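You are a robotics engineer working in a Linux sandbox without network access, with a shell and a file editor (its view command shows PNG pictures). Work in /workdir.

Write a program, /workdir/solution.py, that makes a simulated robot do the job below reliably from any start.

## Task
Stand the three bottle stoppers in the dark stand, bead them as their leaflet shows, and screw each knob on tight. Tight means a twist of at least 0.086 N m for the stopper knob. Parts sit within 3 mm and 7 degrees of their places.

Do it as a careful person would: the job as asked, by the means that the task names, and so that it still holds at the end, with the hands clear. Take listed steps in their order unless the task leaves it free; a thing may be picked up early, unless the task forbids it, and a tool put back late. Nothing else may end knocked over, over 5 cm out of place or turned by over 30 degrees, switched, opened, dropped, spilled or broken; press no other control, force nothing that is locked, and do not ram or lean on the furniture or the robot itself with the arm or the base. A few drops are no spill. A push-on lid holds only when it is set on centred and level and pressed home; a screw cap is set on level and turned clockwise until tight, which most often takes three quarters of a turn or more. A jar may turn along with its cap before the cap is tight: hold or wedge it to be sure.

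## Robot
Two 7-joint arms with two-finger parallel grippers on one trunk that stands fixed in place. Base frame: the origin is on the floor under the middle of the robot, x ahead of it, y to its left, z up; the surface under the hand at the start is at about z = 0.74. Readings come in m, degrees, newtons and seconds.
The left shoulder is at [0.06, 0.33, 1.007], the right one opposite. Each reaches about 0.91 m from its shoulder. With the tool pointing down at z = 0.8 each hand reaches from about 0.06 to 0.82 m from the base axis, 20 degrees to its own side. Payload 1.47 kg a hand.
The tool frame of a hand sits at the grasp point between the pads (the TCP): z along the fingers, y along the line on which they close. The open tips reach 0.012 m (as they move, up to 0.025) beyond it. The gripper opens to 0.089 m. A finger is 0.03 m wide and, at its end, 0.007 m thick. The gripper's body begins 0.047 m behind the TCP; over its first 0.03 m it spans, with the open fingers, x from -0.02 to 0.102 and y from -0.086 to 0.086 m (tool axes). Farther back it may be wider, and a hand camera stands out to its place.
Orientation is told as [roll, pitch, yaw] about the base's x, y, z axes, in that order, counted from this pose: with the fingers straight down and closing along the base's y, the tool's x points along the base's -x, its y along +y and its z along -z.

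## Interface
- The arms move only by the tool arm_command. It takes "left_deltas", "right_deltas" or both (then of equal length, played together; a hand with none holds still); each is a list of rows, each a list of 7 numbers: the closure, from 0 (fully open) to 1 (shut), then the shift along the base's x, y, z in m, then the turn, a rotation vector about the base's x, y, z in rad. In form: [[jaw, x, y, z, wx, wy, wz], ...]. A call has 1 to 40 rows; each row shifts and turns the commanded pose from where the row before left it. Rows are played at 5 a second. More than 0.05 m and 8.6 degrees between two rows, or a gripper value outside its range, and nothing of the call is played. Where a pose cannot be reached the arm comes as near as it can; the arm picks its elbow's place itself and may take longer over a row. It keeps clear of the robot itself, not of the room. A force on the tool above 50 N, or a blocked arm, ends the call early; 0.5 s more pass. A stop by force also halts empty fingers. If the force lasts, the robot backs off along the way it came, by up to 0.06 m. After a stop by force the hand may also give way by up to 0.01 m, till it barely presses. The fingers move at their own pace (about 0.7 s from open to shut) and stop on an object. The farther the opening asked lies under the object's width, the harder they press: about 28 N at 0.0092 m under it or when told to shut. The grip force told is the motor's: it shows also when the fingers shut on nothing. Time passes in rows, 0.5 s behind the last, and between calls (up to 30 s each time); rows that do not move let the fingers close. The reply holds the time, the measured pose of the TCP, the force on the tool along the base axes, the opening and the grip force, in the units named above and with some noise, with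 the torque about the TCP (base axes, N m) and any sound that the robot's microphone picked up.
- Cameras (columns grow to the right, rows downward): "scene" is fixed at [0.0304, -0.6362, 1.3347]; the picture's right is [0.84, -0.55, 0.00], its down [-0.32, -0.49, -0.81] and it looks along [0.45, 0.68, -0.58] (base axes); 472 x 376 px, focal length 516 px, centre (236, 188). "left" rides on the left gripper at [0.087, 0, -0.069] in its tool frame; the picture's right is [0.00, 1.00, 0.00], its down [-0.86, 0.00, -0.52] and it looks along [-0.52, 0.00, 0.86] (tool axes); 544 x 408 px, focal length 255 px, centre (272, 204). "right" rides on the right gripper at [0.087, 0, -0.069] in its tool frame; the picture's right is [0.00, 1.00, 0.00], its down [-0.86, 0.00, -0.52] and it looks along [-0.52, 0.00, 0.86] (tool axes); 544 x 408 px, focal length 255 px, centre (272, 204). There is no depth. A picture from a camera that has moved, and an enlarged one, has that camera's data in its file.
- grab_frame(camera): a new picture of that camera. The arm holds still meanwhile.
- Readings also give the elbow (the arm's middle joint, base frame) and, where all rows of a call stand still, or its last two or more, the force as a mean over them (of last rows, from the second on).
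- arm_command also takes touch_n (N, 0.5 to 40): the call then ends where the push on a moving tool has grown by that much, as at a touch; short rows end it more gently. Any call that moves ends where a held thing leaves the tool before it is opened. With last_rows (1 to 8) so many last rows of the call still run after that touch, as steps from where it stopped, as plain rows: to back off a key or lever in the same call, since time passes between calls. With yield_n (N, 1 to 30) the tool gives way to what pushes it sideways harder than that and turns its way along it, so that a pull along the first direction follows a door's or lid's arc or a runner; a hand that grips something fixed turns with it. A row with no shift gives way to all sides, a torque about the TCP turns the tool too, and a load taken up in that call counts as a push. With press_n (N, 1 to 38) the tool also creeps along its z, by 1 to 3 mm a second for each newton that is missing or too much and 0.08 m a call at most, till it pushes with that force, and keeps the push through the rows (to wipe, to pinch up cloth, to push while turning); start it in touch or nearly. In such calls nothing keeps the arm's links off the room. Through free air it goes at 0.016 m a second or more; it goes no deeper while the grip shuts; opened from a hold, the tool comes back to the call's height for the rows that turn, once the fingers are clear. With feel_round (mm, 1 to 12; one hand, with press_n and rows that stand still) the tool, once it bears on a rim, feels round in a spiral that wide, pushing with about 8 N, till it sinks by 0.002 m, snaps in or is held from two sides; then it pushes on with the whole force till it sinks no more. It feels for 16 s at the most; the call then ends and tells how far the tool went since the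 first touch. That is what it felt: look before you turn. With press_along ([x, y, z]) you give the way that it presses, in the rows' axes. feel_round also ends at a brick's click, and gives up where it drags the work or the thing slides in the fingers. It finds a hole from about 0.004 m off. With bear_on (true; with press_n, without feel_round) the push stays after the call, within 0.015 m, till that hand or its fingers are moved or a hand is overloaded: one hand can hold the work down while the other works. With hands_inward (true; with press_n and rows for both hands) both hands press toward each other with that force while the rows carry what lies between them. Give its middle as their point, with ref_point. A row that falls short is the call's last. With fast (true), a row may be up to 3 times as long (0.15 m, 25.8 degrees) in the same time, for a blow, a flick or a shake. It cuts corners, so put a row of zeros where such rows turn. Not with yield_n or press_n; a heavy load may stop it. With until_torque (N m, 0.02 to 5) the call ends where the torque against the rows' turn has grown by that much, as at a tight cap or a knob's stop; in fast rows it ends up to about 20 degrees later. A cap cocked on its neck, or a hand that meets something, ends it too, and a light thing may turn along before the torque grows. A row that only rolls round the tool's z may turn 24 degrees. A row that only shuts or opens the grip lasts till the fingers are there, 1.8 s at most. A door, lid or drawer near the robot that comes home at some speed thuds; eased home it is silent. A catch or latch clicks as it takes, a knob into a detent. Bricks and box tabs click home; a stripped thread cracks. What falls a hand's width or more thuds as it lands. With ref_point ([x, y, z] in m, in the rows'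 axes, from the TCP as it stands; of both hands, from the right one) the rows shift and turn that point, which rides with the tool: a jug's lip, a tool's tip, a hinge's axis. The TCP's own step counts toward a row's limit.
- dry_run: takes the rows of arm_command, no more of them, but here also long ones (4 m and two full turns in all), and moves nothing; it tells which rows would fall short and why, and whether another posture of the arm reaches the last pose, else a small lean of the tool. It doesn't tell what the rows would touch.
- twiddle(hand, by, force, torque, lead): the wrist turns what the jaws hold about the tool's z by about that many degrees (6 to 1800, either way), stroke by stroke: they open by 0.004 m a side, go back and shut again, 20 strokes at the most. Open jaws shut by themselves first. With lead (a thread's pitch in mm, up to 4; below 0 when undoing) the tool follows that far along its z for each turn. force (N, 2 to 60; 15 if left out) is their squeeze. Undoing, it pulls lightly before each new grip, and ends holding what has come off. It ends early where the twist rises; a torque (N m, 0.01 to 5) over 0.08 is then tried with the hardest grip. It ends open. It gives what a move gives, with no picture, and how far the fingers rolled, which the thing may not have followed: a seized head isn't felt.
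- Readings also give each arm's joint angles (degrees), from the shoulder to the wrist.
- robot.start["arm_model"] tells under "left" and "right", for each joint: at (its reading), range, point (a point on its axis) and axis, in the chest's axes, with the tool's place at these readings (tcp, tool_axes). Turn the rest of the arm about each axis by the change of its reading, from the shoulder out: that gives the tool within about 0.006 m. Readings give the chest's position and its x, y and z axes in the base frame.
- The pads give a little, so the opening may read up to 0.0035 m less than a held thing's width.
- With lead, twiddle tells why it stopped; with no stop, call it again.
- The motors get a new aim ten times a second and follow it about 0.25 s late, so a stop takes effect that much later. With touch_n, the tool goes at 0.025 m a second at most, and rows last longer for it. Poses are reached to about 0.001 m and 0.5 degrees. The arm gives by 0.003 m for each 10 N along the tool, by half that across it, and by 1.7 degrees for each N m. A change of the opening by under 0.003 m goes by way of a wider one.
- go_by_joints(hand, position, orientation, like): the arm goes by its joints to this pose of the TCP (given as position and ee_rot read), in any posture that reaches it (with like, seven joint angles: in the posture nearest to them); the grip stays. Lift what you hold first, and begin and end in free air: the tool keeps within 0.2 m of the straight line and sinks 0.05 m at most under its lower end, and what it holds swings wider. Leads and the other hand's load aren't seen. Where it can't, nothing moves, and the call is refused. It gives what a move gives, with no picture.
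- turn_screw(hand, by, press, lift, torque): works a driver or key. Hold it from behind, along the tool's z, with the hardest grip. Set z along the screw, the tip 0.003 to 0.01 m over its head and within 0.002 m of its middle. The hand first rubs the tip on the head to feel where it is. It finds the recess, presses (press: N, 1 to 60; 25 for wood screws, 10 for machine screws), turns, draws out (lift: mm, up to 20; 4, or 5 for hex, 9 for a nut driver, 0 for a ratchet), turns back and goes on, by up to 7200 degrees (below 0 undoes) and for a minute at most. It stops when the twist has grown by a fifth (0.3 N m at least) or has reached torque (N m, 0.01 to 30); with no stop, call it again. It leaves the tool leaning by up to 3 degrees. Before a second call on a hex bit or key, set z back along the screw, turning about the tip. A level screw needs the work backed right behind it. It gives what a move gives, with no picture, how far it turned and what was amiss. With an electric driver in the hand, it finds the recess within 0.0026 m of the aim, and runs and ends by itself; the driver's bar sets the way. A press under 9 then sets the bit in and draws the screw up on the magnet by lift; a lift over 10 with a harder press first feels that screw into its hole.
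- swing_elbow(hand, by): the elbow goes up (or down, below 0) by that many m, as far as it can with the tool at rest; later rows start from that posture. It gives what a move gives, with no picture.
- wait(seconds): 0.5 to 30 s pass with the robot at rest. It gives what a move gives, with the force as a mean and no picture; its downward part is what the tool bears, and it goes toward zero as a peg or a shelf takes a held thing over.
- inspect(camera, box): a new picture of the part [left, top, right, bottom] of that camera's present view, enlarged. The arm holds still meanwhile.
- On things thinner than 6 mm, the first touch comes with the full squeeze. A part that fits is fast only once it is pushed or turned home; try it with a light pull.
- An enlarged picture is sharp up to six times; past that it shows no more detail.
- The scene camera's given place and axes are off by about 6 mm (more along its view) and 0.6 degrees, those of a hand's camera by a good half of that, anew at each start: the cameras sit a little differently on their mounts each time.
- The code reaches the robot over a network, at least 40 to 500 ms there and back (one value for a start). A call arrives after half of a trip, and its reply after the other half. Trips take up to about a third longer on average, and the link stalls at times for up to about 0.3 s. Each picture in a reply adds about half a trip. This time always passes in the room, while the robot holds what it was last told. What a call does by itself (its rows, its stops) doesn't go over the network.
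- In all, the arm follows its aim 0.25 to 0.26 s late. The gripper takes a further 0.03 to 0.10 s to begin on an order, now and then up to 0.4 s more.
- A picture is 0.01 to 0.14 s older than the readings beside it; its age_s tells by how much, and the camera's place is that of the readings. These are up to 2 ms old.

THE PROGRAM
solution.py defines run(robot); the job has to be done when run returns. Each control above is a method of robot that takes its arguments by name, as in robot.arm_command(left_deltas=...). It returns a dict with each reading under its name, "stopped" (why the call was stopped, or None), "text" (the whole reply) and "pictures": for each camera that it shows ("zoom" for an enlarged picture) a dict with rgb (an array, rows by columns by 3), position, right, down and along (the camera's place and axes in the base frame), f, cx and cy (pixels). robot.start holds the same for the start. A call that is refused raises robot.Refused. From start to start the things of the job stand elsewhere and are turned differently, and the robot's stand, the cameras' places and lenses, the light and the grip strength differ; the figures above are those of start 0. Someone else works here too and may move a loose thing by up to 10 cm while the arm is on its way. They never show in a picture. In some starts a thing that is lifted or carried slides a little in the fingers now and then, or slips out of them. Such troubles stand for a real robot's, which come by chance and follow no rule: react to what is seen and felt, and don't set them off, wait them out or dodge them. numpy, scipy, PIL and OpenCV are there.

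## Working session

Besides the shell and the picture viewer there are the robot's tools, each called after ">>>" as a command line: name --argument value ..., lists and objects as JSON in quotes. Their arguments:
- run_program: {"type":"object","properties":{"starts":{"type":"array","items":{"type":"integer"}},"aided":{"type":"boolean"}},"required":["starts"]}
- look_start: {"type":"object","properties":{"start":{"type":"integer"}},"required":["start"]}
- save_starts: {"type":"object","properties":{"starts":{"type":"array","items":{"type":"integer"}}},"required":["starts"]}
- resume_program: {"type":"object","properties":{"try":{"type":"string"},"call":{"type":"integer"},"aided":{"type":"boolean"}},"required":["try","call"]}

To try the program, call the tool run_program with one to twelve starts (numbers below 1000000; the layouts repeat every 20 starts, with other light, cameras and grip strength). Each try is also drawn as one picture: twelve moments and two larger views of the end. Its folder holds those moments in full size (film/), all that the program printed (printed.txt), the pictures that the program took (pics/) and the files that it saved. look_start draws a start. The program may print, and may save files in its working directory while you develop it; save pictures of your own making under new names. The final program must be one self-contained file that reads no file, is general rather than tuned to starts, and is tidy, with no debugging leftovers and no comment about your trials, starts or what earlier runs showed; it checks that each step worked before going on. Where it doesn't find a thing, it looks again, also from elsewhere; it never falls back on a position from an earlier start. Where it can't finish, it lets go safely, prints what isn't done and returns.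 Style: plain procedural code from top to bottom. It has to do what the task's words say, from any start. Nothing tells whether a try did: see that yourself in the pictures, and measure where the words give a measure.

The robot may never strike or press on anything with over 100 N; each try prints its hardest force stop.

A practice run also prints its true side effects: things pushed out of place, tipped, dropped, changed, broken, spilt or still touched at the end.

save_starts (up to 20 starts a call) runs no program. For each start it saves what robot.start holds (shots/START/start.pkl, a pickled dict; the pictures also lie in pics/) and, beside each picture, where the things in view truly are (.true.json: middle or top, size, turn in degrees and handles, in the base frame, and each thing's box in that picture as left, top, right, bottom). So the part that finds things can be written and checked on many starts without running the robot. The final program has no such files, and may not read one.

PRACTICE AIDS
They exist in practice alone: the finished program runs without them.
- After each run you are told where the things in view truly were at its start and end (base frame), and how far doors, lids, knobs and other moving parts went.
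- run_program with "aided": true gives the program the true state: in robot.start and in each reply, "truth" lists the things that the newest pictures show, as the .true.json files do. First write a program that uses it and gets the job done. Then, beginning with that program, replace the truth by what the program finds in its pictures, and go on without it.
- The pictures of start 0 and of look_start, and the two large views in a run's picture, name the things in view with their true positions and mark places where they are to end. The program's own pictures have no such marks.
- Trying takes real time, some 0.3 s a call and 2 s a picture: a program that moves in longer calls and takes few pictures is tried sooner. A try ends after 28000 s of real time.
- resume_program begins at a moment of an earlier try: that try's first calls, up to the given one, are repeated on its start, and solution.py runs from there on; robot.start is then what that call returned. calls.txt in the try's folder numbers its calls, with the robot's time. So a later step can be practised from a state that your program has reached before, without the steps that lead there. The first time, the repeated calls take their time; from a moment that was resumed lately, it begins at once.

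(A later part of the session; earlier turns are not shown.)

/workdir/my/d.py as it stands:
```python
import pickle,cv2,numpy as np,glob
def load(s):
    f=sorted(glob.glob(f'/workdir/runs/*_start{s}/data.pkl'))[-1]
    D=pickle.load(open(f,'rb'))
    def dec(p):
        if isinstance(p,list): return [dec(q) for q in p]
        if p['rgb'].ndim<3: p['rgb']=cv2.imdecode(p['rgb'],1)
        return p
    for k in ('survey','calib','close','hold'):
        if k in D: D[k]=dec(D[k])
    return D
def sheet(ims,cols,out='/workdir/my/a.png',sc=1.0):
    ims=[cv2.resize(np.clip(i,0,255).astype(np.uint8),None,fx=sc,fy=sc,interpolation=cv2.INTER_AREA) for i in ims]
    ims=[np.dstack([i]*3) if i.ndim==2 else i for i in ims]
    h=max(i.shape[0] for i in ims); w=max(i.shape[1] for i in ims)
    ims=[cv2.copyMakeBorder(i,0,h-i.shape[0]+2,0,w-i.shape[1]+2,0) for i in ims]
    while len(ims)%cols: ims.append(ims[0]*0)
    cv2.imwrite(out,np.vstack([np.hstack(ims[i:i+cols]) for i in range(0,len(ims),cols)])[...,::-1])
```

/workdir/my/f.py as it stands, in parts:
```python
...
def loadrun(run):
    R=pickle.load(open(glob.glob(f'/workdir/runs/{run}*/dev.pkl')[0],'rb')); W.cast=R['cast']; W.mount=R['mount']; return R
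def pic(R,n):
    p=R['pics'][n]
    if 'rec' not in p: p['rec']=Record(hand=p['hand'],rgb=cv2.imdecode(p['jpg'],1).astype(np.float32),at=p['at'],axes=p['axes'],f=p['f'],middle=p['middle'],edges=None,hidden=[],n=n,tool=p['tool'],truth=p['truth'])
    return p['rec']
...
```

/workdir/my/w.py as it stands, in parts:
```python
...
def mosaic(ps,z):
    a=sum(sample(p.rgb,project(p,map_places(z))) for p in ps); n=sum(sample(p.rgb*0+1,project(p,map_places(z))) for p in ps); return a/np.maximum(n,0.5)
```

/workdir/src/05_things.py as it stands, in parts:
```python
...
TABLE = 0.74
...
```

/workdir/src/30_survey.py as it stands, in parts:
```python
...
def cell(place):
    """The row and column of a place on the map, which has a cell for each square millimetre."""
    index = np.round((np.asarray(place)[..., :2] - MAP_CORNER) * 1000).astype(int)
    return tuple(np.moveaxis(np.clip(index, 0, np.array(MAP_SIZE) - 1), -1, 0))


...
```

```bash
cd /workdir && cat src/70_job.py; cat my/dev.py; cat mk.sh
```

```text
# ---------------------------------------------------------------- the steps of the job

def nearer_hand(thing):
    return min(HANDS, key=lambda hand: np.linalg.norm(thing.centre - W.shoulder[hand]))


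def draw_stopper(stopper):
    """Draw a stopper out of the holder by its rod, and return the hand that has it."""
    spot, point = 0.031 * UP, 0.015 * UP
    yaws, pitches = combinations(range(0, 360, 10), (0, 10, 20))
    frames = axes(yaws, pitches)
    costs = {hand: 0.2 * pitches + strain(hand, stopper.centre + spot - frames @ point + 0.085 * UP, yaws, pitches) for hand in HANDS}
    hand = min(HANDS, key=lambda hand: costs[hand].min() + 2 * W.arm[hand].parked + W.failures * W.random.uniform()
               + 10 * max(np.linalg.norm(place - W.shoulder[hand]) for place in (seat(W.stand, stopper.number), stopper.centre)))
    make_way(hand)
    find_stopper(hand, stopper)
    places = stopper.centre + spot - frames @ point
    set_fingers(hand, 0.02)
    go_to_best(hand, costs[hand] + crowding(clearance(hand_balls(0, 0.02), places, frames), 0.015), places, yaws, pitches, -0.055 * UP)
    grip(hand, stopper, 0.0038, point, spot, 0.055)
    shift(hand, 0.025 * UP, 0.01)
    return hand


def sink_stopper(hand, block):
    """Stand the held stopper in its hole of the stand or the holder."""
    arm, held = W.arm[hand], W.arm[hand].held
    stopper = held.thing
    home = seat(block, stopper.number)
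    yaws = np.arange(0, 360, 10)
    frames = axes(yaws, arm.pitch)
    places = home - frames @ held.centre
    go_to_best(hand, crowding(clearance(hand_balls(0, 0.02), places, frames), 0.015), places, yaws, arm.pitch, -0.075 * UP)
    picture = snap_at(hand, home + 0.02 * UP, 0.045)
    mouth = locate("hole", HOLE, picture, home * [1, 1, 0] + (block.top - 0.0008) * UP, UP, [0.007, 0.007, 0])
    refit_held(hand, picture, CONE_AND_HEAD, [0.0005, 0.001, 0.005])
    settle(hand, mouth + 0.009 * UP, held.centre - 0.059 * held.axis)
    shift(hand, -0.045 * UP, 0.005, touch_n=5) or shift(hand, -0.014 * UP, 0.0015, touch_n=4)
    place, frame = tool(hand)
    if (place + frame @ held.centre)[2] > HEAD_TOP + 0.012:
        shift(hand, 0.06 * UP, 0.01)
        raise Trouble("it does not go into the hole")
    stopper.centre, stopper.placed = mouth * [1, 1, 0] + HEAD_TOP * UP, block is W.stand
    W.things.append(stopper)
    let_go(hand, 0.055)


def stand_stopper(stopper):
    """Move a stopper from the holder to the stand, and see that it stands there."""
    hand = nearer_hand(stopper)
    if not stopper.placed:
        hand = carrier(stopper) or draw_stopper(stopper)
        sink_stopper(hand, W.stand)
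    find_stopper(hand, stopper)


def refit_held(hand, picture, shape, slack):
    """See whether the held thing has swung between the pads, or shifted within slack: along them, across them and down."""
    held = W.arm[hand].held
    place, frame = tool(hand)
    seen = fit(shape, [picture], place + frame @ held.centre, [frame @ held.axis], slack, [0, 2, 0], axes(W.arm[hand].yaw))
    if seen.score > SURE[held.thing.kind] / 2:
        held.centre, held.axis = (seen.centre - place) @ frame, seen.axis @ frame


def over_rod(hand, stopper, wish=None):
    """Bring the held part above a stopper's rod."""
    arm, held = W.arm[hand], W.arm[hand].held
    map_room(stopper)
    yaws = np.arange(0, 360, 10)
    frames = axes(yaws, arm.pitch)
    places = plumb(stopper, release_height(held.thing.kind, stopper)) - frames @ held.centre
    cost = crowding(clearance(hand_balls(held.width, held.width + 0.01), places, frames), 0.015)
    cost += 3 * np.abs(heading(yaws) @ heading(W.stand.yaw)) ** 8
    if wish is not None:
        cost += 0.1 * np.abs(wrist_yaw(hand, places, yaws) - wish)
    hover = ROD_TIP + 0.018 + SHAPE[held.thing.kind].height / 2
    go_to_best(hand, cost, places, yaws, arm.pitch, (release_height(held.thing.kind, stopper) - hover) * UP)


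def release_height(kind, stopper):
    """The height of a part's middle when the hand has led it down the rod."""
    return max(stack_top(stopper) + SHAPE[kind].height / 2 + 0.002, ROD_TIP - 0.028)


def find_tip(hand, stopper, depth):
    """Lower the held part until the rod's tip is this deep in its hole, trying in a spiral about where it seems to be."""
    arm, held = W.arm[hand], W.arm[hand].held
    shape = SHAPE[held.thing.kind]
    for misses in range(16):
        picture = snap_at(hand, [arm.place + arm.axes @ held.centre, plumb(stopper, stack_top(stopper))], 0.021)
        refit_held(hand, picture, shape, [0.004, 0.001, 0])
        stopper.centre = locate("stopper", upper_end(stopper), picture, stopper.centre, UP, [0.008, 0.008, 0])
        mouth = held.centre - shape.height / 2 * held.axis
        nudge = 0.0005 * np.sqrt(max(misses - 1, 0)) * heading(arm.yaw + 137.5 * (misses - 1))
        settle(hand, plumb(stopper, ROD_TIP + 0.007) + nudge, mouth)
        if shift(hand, -(depth + 0.011) * UP, 0.001, touch_n=3):
            press_down(hand, 5)
        place, frame = tool(hand)
        sunk = ROD_TIP - (place + frame @ mouth)[2]
        if sunk > depth:
            return

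        # One picture cannot tell how far the part has slid up or down in the fingers; its touch on the tip does.
        if not 0 < sunk < 0.0012:
            held.centre = held.centre + np.clip(sunk, -0.005, 0.005) * UP @ frame
        shift(hand, (0.018 + max(sunk, 0)) * UP, 0.01)
    raise Trouble("it does not go onto the rod")


def on_rod(hand, stopper, kind):
    """Whether the next part, of this kind, is seen on a stopper. Three views decide where there is any doubt."""
    thread = 0.003 * (kind == "knob")
    centre = plumb(stopper, stack_top(stopper) + SHAPE[kind].height / 2 + thread)
    map_room(stopper)
    pictures = [look(hand, centre, 0.03, 45)]
    if not W.failures and fit(SHAPE[kind], pictures, centre, [UP], [0.002, 0.002, thread]).score > 0.6 * SURE[kind]:
        return True
    yaw = W.arm[hand].yaw
    pictures += [look(hand, centre, 0.03, 45, yaw + turn) for turn in (100, -100)]
    return fit(SHAPE[kind], pictures, centre, [UP], [0.005, 0.005, thread + 0.001]).score > 0.4 * SURE[kind]


def thread_bead(stopper, kind):
    """Put the next bead on a stopper, unless a try that seemed to fail has left it there."""
    if not (W.failures and on_rod(nearer_hand(stopper), stopper, kind)):
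        hand = fetch(kind, stopper)
        held = W.arm[hand].held
        over_rod(hand, stopper)
        find_tip(hand, stopper, 0.009)
        place, frame = tool(hand)
        shift(hand, min(release_height(kind, stopper) - (place + frame @ held.centre)[2], 0) * UP, 0.004, touch_n=4)
        let_go(hand, CRUISE - tool(hand)[0][2])
        if not on_rod(hand, stopper, kind):
            raise Trouble("it has not stayed on the rod")
    stopper.beads.append(kind)


def head_holds(hand, stopper):
    """Poses in which a hand grips a stopper's head, below the beads and from its own side, and their costs."""
    map_room(stopper)
    sides, pitches = combinations(range(-20, 151, 5), (-55, -60, -65))
    yaws = -SIDE[hand] * sides
    frames = axes(yaws, pitches)

    # The lowest corners of the fingers rest on the stand, and their sloping ends reach a little past
    # the middle of the head. Flatter fingers do that without meeting a bead that is wider than the head.
    wide_bead = max(SHAPE[kind].radius for kind in PATTERNS[stopper.number]) > SHAPE["stopper"].radius
    short = 0.0104 / np.tan(np.radians(-pitches)) - (0.0017 if wide_bead else 0.0035)
    places = plumb(stopper, STAND.top + 0.0012) - heading(yaws) * short[:, None] - frames @ [PAD, 0, TIP_REACH]
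    balls = hand_balls(0.024, 0.04)
    clear = np.minimum(clearance(balls, places, frames), clearance(balls, places - 0.04 * frames[..., 2], frames))
    cost = crowding(clear, 0.012) + 0.04 * np.abs(sides - 80) + (0.7 * (pitches + 65) if wide_bead else -0.2 * (pitches + 55))
    return cost, places, yaws, pitches


def serving_cost(hand, kind, stopper):
    """The cost of putting a part on a stopper with this hand; for a knob, the other hand must hold the stopper."""
    cost = strain(hand, plumb(stopper, CRUISE), wrist_middle(hand, stopper.centre), 0)
    if kind == "knob":
        holds, *poses = head_holds(OTHER[hand], stopper)
        cost = cost + (holds + strain(OTHER[hand], *poses)).min()
    return float(cost)


def hold_head(hand, stopper):
    """Grip a stopper by its head, so that it cannot turn."""
    arm = W.arm[hand]
    set_fingers(hand, 0.04)
    find_stopper(hand, stopper)
    cost, places, yaws, pitches = head_holds(hand, stopper)
    best = go_to_best(hand, cost, places, yaws, pitches, 0.04 * axes(yaws, pitches)[..., 2])
    target, along = places[best] + 0.003 * UP, arm.axes[:, 2]
    settle(hand, target - 0.04 * along, np.zeros(3))
    shift(hand, 0.04 * along, 0.005, touch_n=3)
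    settle(hand, target, np.zeros(3), touch_n=3)
    shift(hand, -0.007 * UP, 0.0007, touch_n=1.5)
    for _ in range(4):
        set_fingers(hand, 0)
        spare = opening(hand) - 2 * SHAPE["stopper"].radius
        if -0.0018 < spare < 0.0007:
            return
        set_fingers(hand, 0.04)
        shift(hand, -np.sign(spare) * 0.0018 * heading(arm.yaw))
    raise Trouble("the other hand does not get hold of the head")


def stroke(hand, stopper):
    """The yaws at which a clockwise stroke of the wrist over this stopper begins and ends."""
    return wrist_middle(hand, stopper.centre) + np.array([135, -135])


def roll(hand, to_yaw, step, **options):
    """Turn the hand about its own axis. Returns why it was stopped, or None."""
    arm = W.arm[hand]
    count = max(1, int(np.ceil(abs(to_yaw - arm.yaw) / step)))
    turn = -arm.axes[:, 2] * np.radians(to_yaw - arm.yaw) / count
    return play(hand, [[arm.jaw, 0, 0, 0, *turn.tolist()]] * count, **options)


def start_thread(hand, stopper):
    """Set the held knob on the rod's tip and turn it, and try by a light pull that the thread holds it."""
    arm, held = W.arm[hand], W.arm[hand].held
    first, last = stroke(hand, stopper)
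    over_rod(hand, stopper, first)
    find_tip(hand, stopper, 0.0023)
    middle = arm.place + arm.axes @ held.centre
    poses = [(middle - axes(yaw) @ held.centre, yaw, 0) for yaw in np.linspace(arm.yaw, last, 36)[1:]]
    play(hand, rows_to(hand, poses, 0.04, 8.4)[::2], until_torque=0.1)
    if not shift(hand, 0.009 * UP, 0.0007, touch_n=3):
        raise Trouble("the thread did not catch")
    stopper.capped = True
    let_go(hand, 0.03)


def find_knob(hand, stopper):
    """Look from two sides at the knob on a stopper, and return its middle."""
    place = plumb(stopper, KNOB_SEATED + 0.002)
    pictures = [look(hand, place, 0.028, 30, yaw) for yaw in sorted(stroke(hand, stopper), key=lambda yaw: abs(yaw - W.arm[hand].yaw))]
    seen = fit(SHAPE["knob"], pictures, place, [UP], 0.004)
    if seen.score < SURE["knob"] / 2:
        raise Trouble("the knob is not on the rod")
    return seen.centre


def turn_knob(hand, stopper, place, slowly):
    """Grip the knob, turn it by one stroke and let go. Returns whether the twist ended the stroke."""
    arm, width = W.arm[hand], 2 * SHAPE["knob"].radius
    first, last = stroke(hand, stopper)
    if arm.yaw < last + 90:
        roll(hand, first, 23)
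    go(hand, (arm.place, arm.yaw, 0))
    settle(hand, place, np.zeros(3))
    set_fingers(hand, 0)
    if abs(opening(hand) - width) > 0.003:
        raise Trouble("the fingers miss the knob")
    stopped = roll(hand, arm.yaw - 88, 4, until_torque=TIGHT) if slowly else roll(hand, last, 23, until_torque=TIGHT / 2)
    set_fingers(hand, width + 0.009)
    if abs(opening(OTHER[hand]) - 2 * SHAPE["stopper"].radius) > 0.003:
        raise Trouble("the other hand has lost the head")
    return "torque" in (stopped or "")


def tighten(hand, stopper):
    """Turn the knob briskly while it runs free, then slowly until it has stood the full twist twice running."""
    set_fingers(hand, 2 * SHAPE["knob"].radius + 0.009)
    place = find_knob(hand, stopper) * [1, 1, 0] + (KNOB_SEATED - 0.0045 + TIP_REACH) * UP
    go(hand, (place + 0.03 * UP, stroke(hand, stopper)[0], 0))
    settle(hand, place + 0.03 * UP, np.zeros(3))
    if shift(hand, -0.028 * UP, 0.005, touch_n=4):
        raise Trouble("the fingers do not pass the knob")
    strokes = []
    for _ in range(18):
        slowly = any(resisted for _, resisted in strokes[-2:])
        strokes.append((slowly, turn_knob(hand, stopper, place, slowly)))
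        if strokes[-2:] == [(True, True)] * 2:
            shift(hand, 0.03 * UP, 0.01)
            return
    raise Trouble("the knob does not get tight")


def screw_knob(stopper):
    """Screw a knob onto a stopper with one hand while the other holds the stopper."""
    if W.failures:
        stopper.capped = on_rod(nearer_hand(stopper), stopper, "knob")
    hand = min(HANDS, key=lambda hand: serving_cost(hand, "knob", stopper)) if stopper.capped else fetch("knob", stopper)
    park(hand)
    hold_head(OTHER[hand], stopper)
    if not stopper.capped:
        start_thread(hand, stopper)
    tighten(hand, stopper)
    if find_knob(hand, stopper)[2] > KNOB_SEATED + 0.002:
        raise Trouble("the knob has not come down onto the beads")
    withdraw()


def prepare():
    """Find everything and calibrate both hand cameras."""
    pictures = overviews()
    for hand in HANDS:
        measure_cast(hand, [picture for picture in pictures if picture.hand == hand])
    survey(pictures)
    for hand in HANDS:
        calibrate(hand, pictures)
    survey(pictures)


def withdraw():
    """Park both hands, last one that holds a stopper's head. They keep what they carry and let go of all else."""
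    for hand in sorted(HANDS, key=lambda hand: -W.arm[hand].pitch):
        arm = W.arm[hand]
        if arm.pitch < -50:
            set_fingers(hand, 0.04)
            shift(hand, 0.004 * UP - 0.045 * arm.axes[:, 2], 0.01)
        elif arm.jaw == 1 and not arm.held:
            set_fingers(hand, opening(hand) + 0.01)
        park(hand)


def put_down(kinds):
    """Put down what the hands carry, if it is of these kinds: a stopper in the holder, a part on the mat."""
    for hand, arm in W.arm.items():
        if arm.held and arm.held.thing.kind in kinds:
            if arm.held.thing.kind == "stopper":
                sink_stopper(hand, W.holder)
            else:
                set_down(hand, arm.held.pitch)
            park(hand)


def attempt(name, step, *arguments):
    """Do a step; after a failure, look at everything anew and try again. Returns whether it is done."""
    for W.failures in range(5):
        try:
            if W.failures:
                withdraw()
                survey(overviews())
                put_down(PARTS)
            step(*arguments)
            return True
        except (Trouble, W.robot.Refused) as trouble:
            print(f"{name}: {trouble}")
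    return False


def finish():
    withdraw()
    put_down(SHAPE)


def run(robot):
    W.robot, W.now, W.random = robot, dict(robot.start), np.random.default_rng(0)
    W.shoulder = {hand: np.add(robot.start["arm_model"][hand]["point"][0], robot.start["chest position"]) for hand in HANDS}
    W.arm = {hand: Record(jaw=0, yaw=wrist_middle(hand, tool(hand)[0]), held=None, parked=False) for hand in HANDS}
    W.view = {hand: Record(size=np.array(shot["rgb"].shape[1::-1]), f=shot["f"]) for hand, shot in robot.start["pictures"].items()}
    W.mount, W.cast = {hand: np.zeros(6) for hand in HANDS}, {hand: np.zeros(2) for hand in HANDS}
    W.stand, W.holder = Record(**vars(STAND), yaw=90), Record(**vars(HOLDER), yaw=90)
    W.stoppers = [Record(kind="stopper", number=number, axis=UP, beads=[], placed=False, capped=False) for number in range(3)]
    steps = [("finding the things", prepare)]
    steps += [(f"standing stopper {stopper.number + 1}", stand_stopper, stopper) for stopper in W.stoppers]
    steps += [(f"{PATTERNS[stopper.number][level]} bead on stopper {stopper.number + 1}", thread_bead, stopper, PATTERNS[stopper.number][level])
              for level in range(4) for stopper in W.stoppers if level < len(PATTERNS[stopper.number])]
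    steps += [(f"knob on stopper {stopper.number + 1}", screw_knob, stopper) for stopper in W.stoppers]
    for hand in reversed(HANDS):
        command(hand, *tool(hand))
        take_rest_posture(hand)
    for done, step in enumerate(steps):
        if not attempt(*step):
            print("Not done:", ", ".join(name for name, *_ in steps[done:]))
            attempt("letting go", finish)
            return


# ---- development wrapper (never part of the final program)
import resource, pickle, time as _time, traceback as _tb
np.set_printoptions(precision=1, suppress=True, linewidth=200)
_T0 = _time.time(); _LOG = open('log.txt', 'w'); _FITS = []; _PICS = []; _TRUTH = {}
def L(*a):
    print('%6.1f' % W.now.get('time', 0), *a, *(['real %d' % (_time.time() - _T0)] if a[0] == '==' else []), file=_LOG, flush=True)
_snap, _fit, _run, _attempt, _play, _best, _survey, _calibrate = snap, fit, run, attempt, play, go_to_best, survey, calibrate
def snap(hand, box):
    p = _snap(hand, box); p.n = len(_PICS)
    _PICS.append(dict(hand=hand, jpg=cv2.imencode('.png', p.rgb.astype(np.uint8))[1], at=p.at, axes=p.axes, f=p.f, middle=p.middle, tool=tool(hand), who=sys._getframe(2).f_code.co_name + '/' + sys._getframe(3).f_code.co_name, truth=W.robot.last.get('truth'), time=W.now['time']))
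    return p
import sys
def _name(shape):
    return next((k for k, v in {**SHAPE, 'hole': HOLE, 'whole': CONE_AND_HEAD}.items() if v is shape), 'rod')
def fit(shape, pictures, centre, ways, slack, tilt=0.0, frame=np.eye(3)):
    r = _fit(shape, pictures, centre, ways, slack, tilt, frame)
    who = sys._getframe(1).f_code.co_name
    if who == 'locate': who = sys._getframe(2).f_code.co_name
    _FITS.append(dict(who=who, name=_name(shape), shape=dict(vars(shape)), pics=[p.n for p in pictures], centre0=np.array(centre), axis0=np.array(ways[0]), slack=slack, tilt=tilt, frame=frame, centre=r.centre.copy(), axis=r.axis.copy(), score=r.score, mount=dict(W.mount)))
    if who != 'calibrate' and len(ways) not in (13, 25):
        tr = [np.array(t['centre']) + (_name(shape) in ('stopper', 'rod', 'whole')) * -0.001 * UP for t in _PICS[pictures[-1].n]['truth'] or [] if 'dark' not in t['name']]
        e = min((r.centre - t for t in tr), key=np.linalg.norm, default=None)
        L('  fit#%d' % (len(_FITS) - 1), who, _name(shape), 'p%d' % pictures[-1].n, '%.2f' % r.score, 'moved', (r.centre - centre) * 1000, 'lean %d' % lean('knob', r.axis), *(['err', e * 1000] if e is not None and np.linalg.norm(e) < 0.015 else []))
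    return r
def play(hand, rows, **options):
    r = _play(hand, rows, **options)
    if r: L('  stop', sys._getframe(2).f_code.co_name, options, r[11:30], 'z %.4f' % tool(hand)[0][2], 'F', W.now[hand + '_force'], *(['T', W.now[hand + '_wrist_torque'][2], W.now[OTHER[hand] + '_wrist_torque'][2], 'open', opening(hand), opening(OTHER[hand]), 'grip', W.now[hand + '_gripper_force']] if 'until_torque' in options else []))
    return r
def go_to_best(hand, cost, places, yaws, pitches, approach=np.zeros(3)):
    b = _best(hand, cost, places, yaws, pitches, approach); a = W.arm[hand]; who = sys._getframe(1).f_code.co_name
    if who != 'look' or cost[b] > 8: L('  at', who, hand, np.round(a.place * 1000), 'yaw %d pitch %d cost %.1f' % (a.yaw, round(a.pitch), cost[b]), 'off', (tool(hand)[0] - a.place) * 1000, 'J', np.round(W.now[hand + '_joint angles']).astype(int))
    return b
_press = press_down
def press_down(hand, force):
    _press(hand, force); L('  pressed z %.4f' % tool(hand)[0][2])
def survey(pictures):
    _survey(pictures); L('survey stand', W.stand.centre[:2] * 1000, round(W.stand.yaw), 'holder', W.holder.centre[:2] * 1000, ' '.join('%s%.2f(%d,%d)' % (p.kind[:2], p.score, *(p.centre[:2] * 1000)) for p in W.things if p.kind != 'stopper'))
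def calibrate(hand, pictures):
    _calibrate(hand, pictures); L('calib', hand, W.mount[hand] * 1000, W.stand.centre * 1000, round(W.stand.yaw, 1))
def attempt(name, step, *a):
    if STOP_AT and name.startswith(STOP_AT): raise KeyboardInterrupt
    if ONLY and not any(w in name for w in ONLY): return True
    L('==', name, 'MB', resource.getrusage(0).ru_maxrss // 1024)
    def logged(*a):
        try: return step(*a)
        except Trouble as t:
            L('!! ', name, t, [f.name for f in _tb.extract_tb(t.__traceback__)][2:]); raise
    return _attempt(name, logged, *a)
class _Robot:
    def __init__(s, r): s.r = r; s.start = r.start; s.Refused = r.Refused; s.last = {}; s.n = 0
    def __getattr__(s, k):
        def call(**kw):
            if W.now.get('time', 0) > 2300: L('!! too long'); raise KeyboardInterrupt
            try: s.last = r = getattr(s.r, k)(**kw); s.n += 1
            except s.Refused as e: L('  REFUSED', k, kw if k == 'go_by_joints' else '', e, W.now['left_joint angles'], W.now['right_joint angles'], W.now['left_elbow'], W.now['right_elbow']); raise
            for line in r['text'].split('\n'):
                if any(w in line for w in ('thud', 'crack', 'click', 'heard', 'sound')): L('  SOUND', line[:100])
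            return r
        return call
STOP_AT = ONLY = None
def run(robot):
    t0 = _time.time()
    try: _run(_Robot(robot))
    except KeyboardInterrupt: pass
    except Exception:
        print(_tb.format_exc()[-900:])
    print('time', W.now['time'], 'calls', W.robot.n, 'real %d' % (_time.time() - t0), 'MB', resource.getrusage(0).ru_maxrss // 1024)
    pickle.dump(dict(pics=_PICS, fits=_FITS, cast=W.cast, mount=W.mount), open('dev.pkl', 'wb'))
#!/bin/bash
# mk.sh [extra python line]: development build
cd /workdir; cat src/*.py my/dev.py > solution.py; [ -n "$1" ] && echo "$1" >> solution.py; python -m pyflakes solution.py 2>/dev/null | head; python -c "import solution"
```

```bash
cd /workdir && cat my/f.py my/w.py my/ed.py; ls my runs | head -120; ls runs/031_start181 runs/031_start181/* | head -60; tail -45 solution.py
```

```text
# f.py run out-size fit numbers or who-names : draw fits
from w import *
import pickle
def loadrun(run):
    R=pickle.load(open(glob.glob(f'/workdir/runs/{run}*/dev.pkl')[0],'rb')); W.cast=R['cast']; W.mount=R['mount']; return R
def pic(R,n):
    p=R['pics'][n]
    if 'rec' not in p: p['rec']=Record(hand=p['hand'],rgb=cv2.imdecode(p['jpg'],1).astype(np.float32),at=p['at'],axes=p['axes'],f=p['f'],middle=p['middle'],edges=None,hidden=[],n=n,tool=p['tool'],truth=p['truth'])
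    return p['rec']
if __name__=='__main__':
    R=loadrun(sys.argv[1]); size=int(sys.argv[2]); ims={}
    for i,f in enumerate(R['fits']):
        if str(i) in sys.argv[3:] or f['who'] in sys.argv[3:]:
            W.mount=f['mount']
            for n in f['pics']:
                p=pic(R,n); im=ims.setdefault(n,[p.rgb.copy(),project(p,f['centre'])])[0]
                draw(p,Record(**f['shape']),Record(centre=f['centre'],axis=f['axis']),im=im)
    out=[]
    for n,(im,uv) in ims.items():
        im=cv2.resize(im,(size*4//3,size),interpolation=cv2.INTER_AREA); cv2.putText(im,'p%d'%n,(3,14),0,0.5,(255,255,0),1); out.append(im)
    sheet(out,max(1,1650//(size*4//3)))
import glob,sys,time
exec(''.join(open(f).read() for f in sorted(glob.glob('/workdir/src/*.py'))))
from d import load,sheet
np.set_printoptions(precision=2,suppress=True,linewidth=200)
def P(p):
    if isinstance(p,list): return [P(q) for q in p]
    return Record(hand=p['hand'],rgb=p['rgb'].astype(np.float32),at=np.array(p['position']),axes=np.array([p['right'],p['down'],p['along']]).T,f=p['f'],middle=np.array([p['cx'],p['cy']])-0.5,edges=None,hidden=[],thing=p.get('thing'),tool=p['tool'])
def get(s):
    D=load(s); W.mount={h:np.zeros(6) for h in HANDS}; W.cast={}
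    R=Record(truth=D['truth'],**{k:P(D[k]) for k in ('survey','calib','close','hold') if k in D})
    for h in HANDS: measure_cast(h,[p for p in R.survey if p.hand==h])
    return R
def draw(pic,shape,pose,crop=None,im=None,col=(255,0,255)):
    im=pic.rgb.copy() if im is None else im
    for u,v in project(pic,outline(shape,pose.centre,pose.axis,eye(pic)[0])[0]): cv2.circle(im,(int(round(u)),int(round(v))),1,col,-1)
    if crop:
        u,v=project(pic,pose.centre); im=cv2.getRectSubPix(im,(crop,crop),(float(u),float(v)))
    return im
def getc(s):
    D=get(s); m=np.load(f'/workdir/my/mount{s}.npy'); D.mount={h:m[i,:6] for i,h in enumerate(HANDS)}; D.cast=dict(W.cast); W.mount=D.mount; return D
def kind(t): return 'knob' if 'knob' in t['name'] else 'stopper' if 'bottle' in t['name'] else t['name'].split()[0]

def mosaic(ps,z):
    a=sum(sample(p.rgb,project(p,map_places(z))) for p in ps); n=sum(sample(p.rgb*0+1,project(p,map_places(z))) for p in ps); return a/np.maximum(n,0.5)
def sub(p,old,new):
    p='/workdir/'+p; s=open(p).read(); assert s.count(old)==1,(p,old,s.count(old)); open(p,'w').write(s.replace(old,new))
def cut(p,a,b,new):
    p='/workdir/'+p; s=open(p).read(); i=s.index(a); j=s.index(b,i) if b else len(s); open(p,'w').write(s[:i]+new+s[j:])
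my:
a.png
a163.png
a164.png
a165.png
b.png
c1.py
c2.py
c3.py
c4.py
d.py
dev.py
e.py
e1.py
ed.py
f.py
g.py
h.py
h2.py
k10.py
k11.py
k12.py
k13.py
k14.py
k2.py
k3.py
k5.py
k6.py
k7.py
k8.py
k9.py
kin.py
lay.py
lib0.py
m1.py
m_left_0.png
m_left_1.png
m_left_2.png
m_right_0.png
m_right_1.png
m_right_2.png
m_scene_0.png
m_scene_1.png
m_scene_2.png
mont.py
mount20.npy
mount21.npy
mount23.npy
mount42.npy
mount43.npy
mount47.npy
mount48.npy
mount49.npy
mount57.npy
p1.py
p2.py
q1.py
q2.py
q3.py
q4.py
s1.py
s10.py
s2.py
s3.py
s4.py
s5.py
s6.py
s7.py
s8.py
s9.py
sheet.py
stack.py
t1.py
t2.py
tr.py
w.py
x1.py
x2.py
x3.py

runs:
002_start1
003_start0
004_start0
005_start0
006_start0
007_start0
008_start0
009_start0
010_start10
011_start0
012_start0
013_start0
014_start0
015_start20
015_start21
015_start22
015_start23
016_start20
016_start22
017_start42
017_start43
017_start47
017_start48
017_start49
017_start57
018_start0
019_start0
020_start100
020_start103
020_start106
020_start108
020_start109
020_start117
021_start0
022_start120
022_start123
022_start128
022_start137
023_start140
runs/031_start181/calls.txt
runs/031_start181/dev.pkl
runs/031_start181/film.png
runs/031_start181/log.txt
runs/031_start181/printed.txt
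runs/031_start181/solution.py

runs/031_start181:
calls.txt
dev.pkl
film
film.png
log.txt
pics
printed.txt
solution.py

runs/031_start181/film:
00_0s.png
01_18s.png
02_30s.png
03_65s.png
04_81s.png
05_118s.png
06_131s.png
07_155s.png
08_175s.png
09_208s.png
10_244s.png
11_277s.png

runs/031_start181/pics:
000_left.json
000_left.png
000_right.json
000_right.png
000_scene.json
000_scene.png
005_zoom.json
005_zoom.png
007_zoom.json
007_zoom.png
010_zoom.json
010_zoom.png
012_zoom.json
012_zoom.png
017_zoom.json
017_zoom.png
019_zoom.json
019_zoom.png
022_zoom.json
022_zoom.png
024_zoom.json
024_zoom.png
031_zoom.json
031_zoom.png
035_zoom.json
035_zoom.png
038_zoom.json
038_zoom.png
    return _attempt(name, logged, *a)
class _Robot:
    def __init__(s, r): s.r = r; s.start = r.start; s.Refused = r.Refused; s.last = {}; s.n = 0
    def __getattr__(s, k):
        def call(**kw):
            if W.now.get('time', 0) > 2300: L('!! too long'); raise KeyboardInterrupt
            try: s.last = r = getattr(s.r, k)(**kw); s.n += 1
            except s.Refused as e: L('  REFUSED', k, kw if k == 'go_by_joints' else '', e, W.now['left_joint angles'], W.now['right_joint angles'], W.now['left_elbow'], W.now['right_elbow']); raise
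            for line in r['text'].split('\n'):
                if any(w in line for w in ('thud', 'crack', 'click', 'heard', 'sound')): L('  SOUND', line[:100])
            return r
        return call
STOP_AT = ONLY = None
def run(robot):
    t0 = _time.time()
    try: _run(_Robot(robot))
    except KeyboardInterrupt: pass
    except Exception:
        print(_tb.format_exc()[-900:])
    print('time', W.now['time'], 'calls', W.robot.n, 'real %d' % (_time.time() - t0), 'MB', resource.getrusage(0).ru_maxrss // 1024)
    pickle.dump(dict(pics=_PICS, fits=_FITS, cast=W.cast, mount=W.mount), open('dev.pkl', 'wb'))

ONLY = ['finding', 'standing']
def stand_stopper(stopper):
    rng = np.random.default_rng(int(W.now['time'] * 1000) + int(W.stand.centre[0] * 1e5))
    hand = draw_stopper(stopper); arm = W.arm[hand]
    way = (seat(W.stand, stopper.number) - stopper.centre) * [1, 1, 0]
    part = rng.uniform(0.15, 0.95)
    n = max(2, int(np.linalg.norm(way) / 0.04) + 1)
    k = max(1, round(part * n * 2))
    rows = [[1, *(way / n / 2), 0, 0, 0]] * (k - 1) + [[0.8, *(way / n / 2), 0, 0, 0]]
    arm.held = None; arm.jaw = 0.8
    play(hand, rows); shift(hand, 0.05 * UP)
    if stopper.number < 2: return
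    withdraw(); survey(overviews())
    tr = {tuple(t['centre']): t for p in _PICS[-8:] for t in p['truth'] if 'bottle' in t['name']}
    print([(t['centre'], t['tilt']) for t in tr.values()])
    for t in list(tr.values())[:3]:
        c = np.array(t['centre']); hand = min(HANDS, key=lambda h: np.linalg.norm(c - W.shoulder[h])); make_way(hand)
        try:
            look(hand, c, 0.075, 0); y = W.arm[hand].yaw
            look(hand, c, 0.075, 30, y + 100); look(hand, c, 0.075, 30, y - 100)
        except Trouble as e: print(e)
    raise KeyboardInterrupt
```

```bash
cd /workdir && cat my/m1.py; for r in 181 182 183 187 189 195; do cat runs/031_start$r/printed.txt; done; cd my; cat > n1.py <<'E'
from f import *
R=loadrun('031_start181')
for t in R['pics'][-9]['truth']: print(t)
out=[]
for r in (181,182,183,187,189,195):
    R=loadrun('031_start%d'%r)
    idx=[i for i,p in enumerate(R['pics']) if 'overviews' in p['who']][-8:]
    print(r,len(R['pics']),idx)
    ps=[pic(R,i) for i in idx]
    m=mosaic(ps,TABLE+0.012)
    tr=[np.array(t['centre']) for p in ps for t in p.truth if 'bottle' in t['name']]
    c=np.mean(tr,0); i,j=cell(c)
    out.append(cv2.resize(cv2.getRectSubPix(np.float32(m),(340,270),(float(j),float(i)))[::-1,::-1],None,fx=1.6,fy=1.6))
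sheet(out,3)
E
python n1.py
```

```text
from f import *
out=[]
for s in (181,182,183,187,189,195):
    R=loadrun(f'031_start{s}'); ps=[n for n,p in enumerate(R['pics']) if p['who'].startswith('look/stand') or p['who'].startswith('look/logged')]
    ps=list(range(len(R['pics'])-9,len(R['pics'])))
    for n in ps[::3]:
        im=cv2.resize(pic(R,n).rgb,(272,204),interpolation=cv2.INTER_AREA); cv2.putText(im,f'{s} p{n}',(3,14),0,0.5,(255,255,0),1); out.append(im)
sheet(out,6)
print(R['pics'][-1]['truth'][1], R['pics'][-1]['f'])
[([0.275, -0.068, 0.755], 77), ([0.437, -0.044, 0.795], 91), ([0.485, -0.116, 0.779], 52)]
time 277.1 calls 165 real 410 MB 323
[([0.547, 0.059, 0.755], 77), ([0.569, 0.023, 0.755], 77), ([0.542, -0.041, 0.755], 77)]
time 353.8 calls 162 real 494 MB 319
[([0.471, 0.038, 0.755], 77), ([0.538, -0.001, 0.753], 85), ([0.51, 0.001, 0.755], 77)]
time 297.8 calls 168 real 435 MB 324
[([0.489, 0.049, 0.774], 57), ([0.35, 0.029, 0.807], 77), ([0.49, 0.02, 0.772], 60)]
time 318.9 calls 164 real 473 MB 318
[([0.515, 0.175, 0.765], 73), ([0.559, 0.062, 0.755], 77), ([0.572, -0.085, 0.755], 77)]
time 269.3 calls 161 real 399 MB 320
[([0.507, 0.057, 0.755], 77), ([0.565, -0.054, 0.807], 0), ([0.557, -0.106, 0.807], 0)]
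time 318.1 calls 167 real 436 MB 330
{'name': 'dark stopper stand', 'centre': [0.405, -0.043, 0.766], 'size': [0.176, 0.064, 0.052], 'yaw': -92.0, 'tilt': 0, 'foot_top_z': [0.74, 0.792]}
{'name': 'bottle stopper', 'centre': [0.275, -0.068, 0.755], 'size': [0.025, 0.025, 0.12], 'yaw': 78.0, 'tilt': 77, 'foot_top_z': [0.728, 0.783]}
{'name': 'gold disc bead', 'centre': [0.631, 0.187, 0.745], 'size': [0.018, 0.018, 0.01], 'yaw': -48.0, 'tilt': 0, 'foot_top_z': [0.74, 0.75]}
{'name': 'blue ball bead', 'centre': [0.316, -0.138, 0.75], 'size': [0.022, 0.022, 0.02], 'yaw': -25.0, 'tilt': 0, 'foot_top_z': [0.74, 0.76]}
{'name': 'gold disc bead', 'centre': [0.271, 0.002, 0.745], 'size': [0.018, 0.018, 0.01], 'yaw': 85.0, 'tilt': 0, 'foot_top_z': [0.74, 0.75]}
{'name': 'white ball bead', 'centre': [0.293, -0.321, 0.747], 'size': [0.016, 0.016, 0.014], 'yaw': -125.0, 'tilt': 0, 'foot_top_z': [0.74, 0.754]}
{'name': 'bottle stopper', 'centre': [0.437, -0.044, 0.795], 'size': [0.025, 0.025, 0.12], 'yaw': -98.0, 'tilt': 91, 'foot_top_z': [0.777, 0.813]}
{'name': 'white ball bead', 'centre': [0.502, 0.223, 0.747], 'size': [0.016, 0.016, 0.014], 'yaw': 70.0, 'tilt': 0, 'foot_top_z': [0.74, 0.754]}
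{'name': 'orange ball bead', 'centre': [0.533, -0.18, 0.753], 'size': [0.028, 0.028, 0.026], 'yaw': -44.0, 'tilt': 0, 'foot_top_z': [0.74, 0.766]}
{'name': 'white ball bead', 'centre': [0.227, 0.062, 0.747], 'size': [0.016, 0.016, 0.014], 'yaw': -133.0, 'tilt': 0, 'foot_top_z': [0.74, 0.754]}
{'name': 'bottle stopper', 'centre': [0.485, -0.116, 0.779], 'size': [0.025, 0.025, 0.12], 'yaw': -66.0, 'tilt': 52, 'foot_top_z': [0.728, 0.83]}
{'name': 'green ring bead', 'centre': [0.429, -0.331, 0.746], 'size': [0.024, 0.024, 0.012], 'yaw': -130.0, 'tilt': 0, 'foot_top_z': [0.74, 0.752]}
{'name': 'gold disc bead', 'centre': [0.277, -0.092, 0.745], 'size': [0.018, 0.018, 0.01], 'yaw': -103.0, 'tilt': 0, 'foot_top_z': [0.74, 0.75]}
{'name': 'red barrel bead', 'centre': [0.401, -0.144, 0.751], 'size': [0.019, 0.019, 0.022], 'yaw': 138.0, 'tilt': 180, 'foot_top_z': [0.74, 0.762]}
{'name': 'gold disc bead', 'centre': [0.521, -0.23, 0.745], 'size': [0.018, 0.018, 0.01], 'yaw': -58.0, 'tilt': 0, 'foot_top_z': [0.74, 0.75]}
{'name': 'stopper knob', 'centre': [0.334, -0.321, 0.748], 'size': [0.018, 0.018, 0.016], 'yaw': 37.0, 'tilt': 0, 'foot_top_z': [0.74, 0.756]}
181 39 []
numpy/_core/fromnumeric.py:3860: RuntimeWarning: Mean of empty slice.
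  return _methods._mean(a, axis=axis, dtype=dtype,
numpy/_core/_methods.py:144: RuntimeWarning: invalid value encountered in scalar divide
  ret = ret.dtype.type(ret / rcount)
Traceback (most recent call last):
  File "/workdir/my/n1.py", line 12, in <module>
    c=np.mean(tr,0); i,j=cell(c)
                         ~~~~^^^
  File "<string>", line 475, in cell
IndexError: too many indices for array: array is 0-dimensional, but 1 were indexed
```

View /workdir/my/a.png

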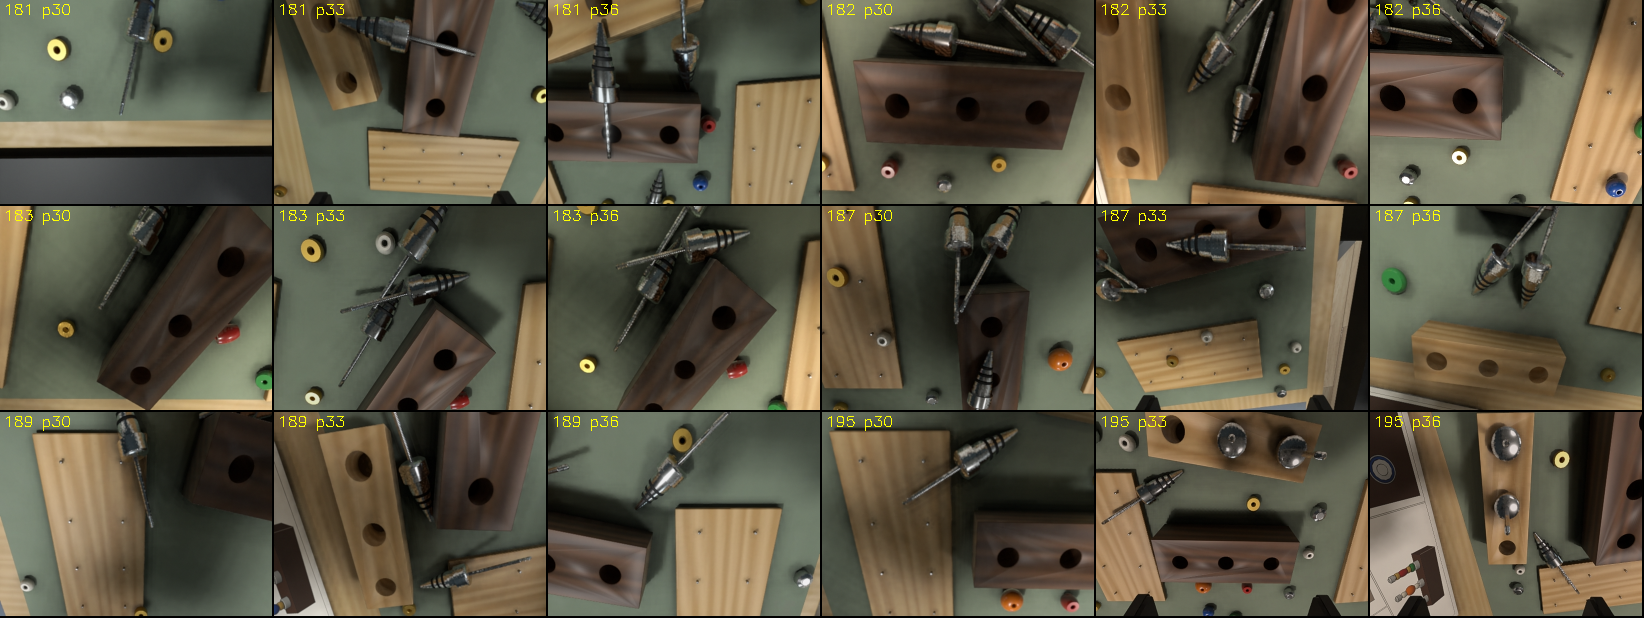

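```bash
cd /workdir/my; cat > n1.py <<'E'
from f import *
out=[]
for r in (181,182,183,187,189,195):
    R=loadrun('031_start%d'%r)
    idx=list(range(22,30))
    ps=[pic(R,i) for i in idx]
    m=mosaic(ps,TABLE+0.012)
    tr=[np.array(t['centre']) for p in ps for t in p.truth if 'bottle' in t['name']]
    c=np.mean(tr,0); i,j=cell(c)
    out.append(cv2.resize(cv2.getRectSubPix(np.float32(m),(340,270),(float(j),float(i)))[::-1,::-1],None,fx=1.6,fy=1.6))
    if r==182:
        o2=[ps[k].rgb for k in (1,2,3,5,6,7)]
print(ps[0].rgb.shape, ps[0].f)
sheet(out+o2[:6],3)
E
python n1.py; grep -n "def sheet" -A12 d.py
```

```text
(408, 544, 3) 415.2
12:def sheet(ims,cols,out='/workdir/my/a.png',sc=1.0):
13-    ims=[cv2.resize(np.clip(i,0,255).astype(np.uint8),None,fx=sc,fy=sc,interpolation=cv2.INTER_AREA) for i in ims]
14-    ims=[np.dstack([i]*3) if i.ndim==2 else i for i in ims]
15-    h=max(i.shape[0] for i in ims); w=max(i.shape[1] for i in ims)
16-    ims=[cv2.copyMakeBorder(i,0,h-i.shape[0]+2,0,w-i.shape[1]+2,0) for i in ims]
17-    while len(ims)%cols: ims.append(ims[0]*0)
18-    cv2.imwrite(out,np.vstack([np.hstack(ims[i:i+cols]) for i in range(0,len(ims),cols)])[...,::-1])
```

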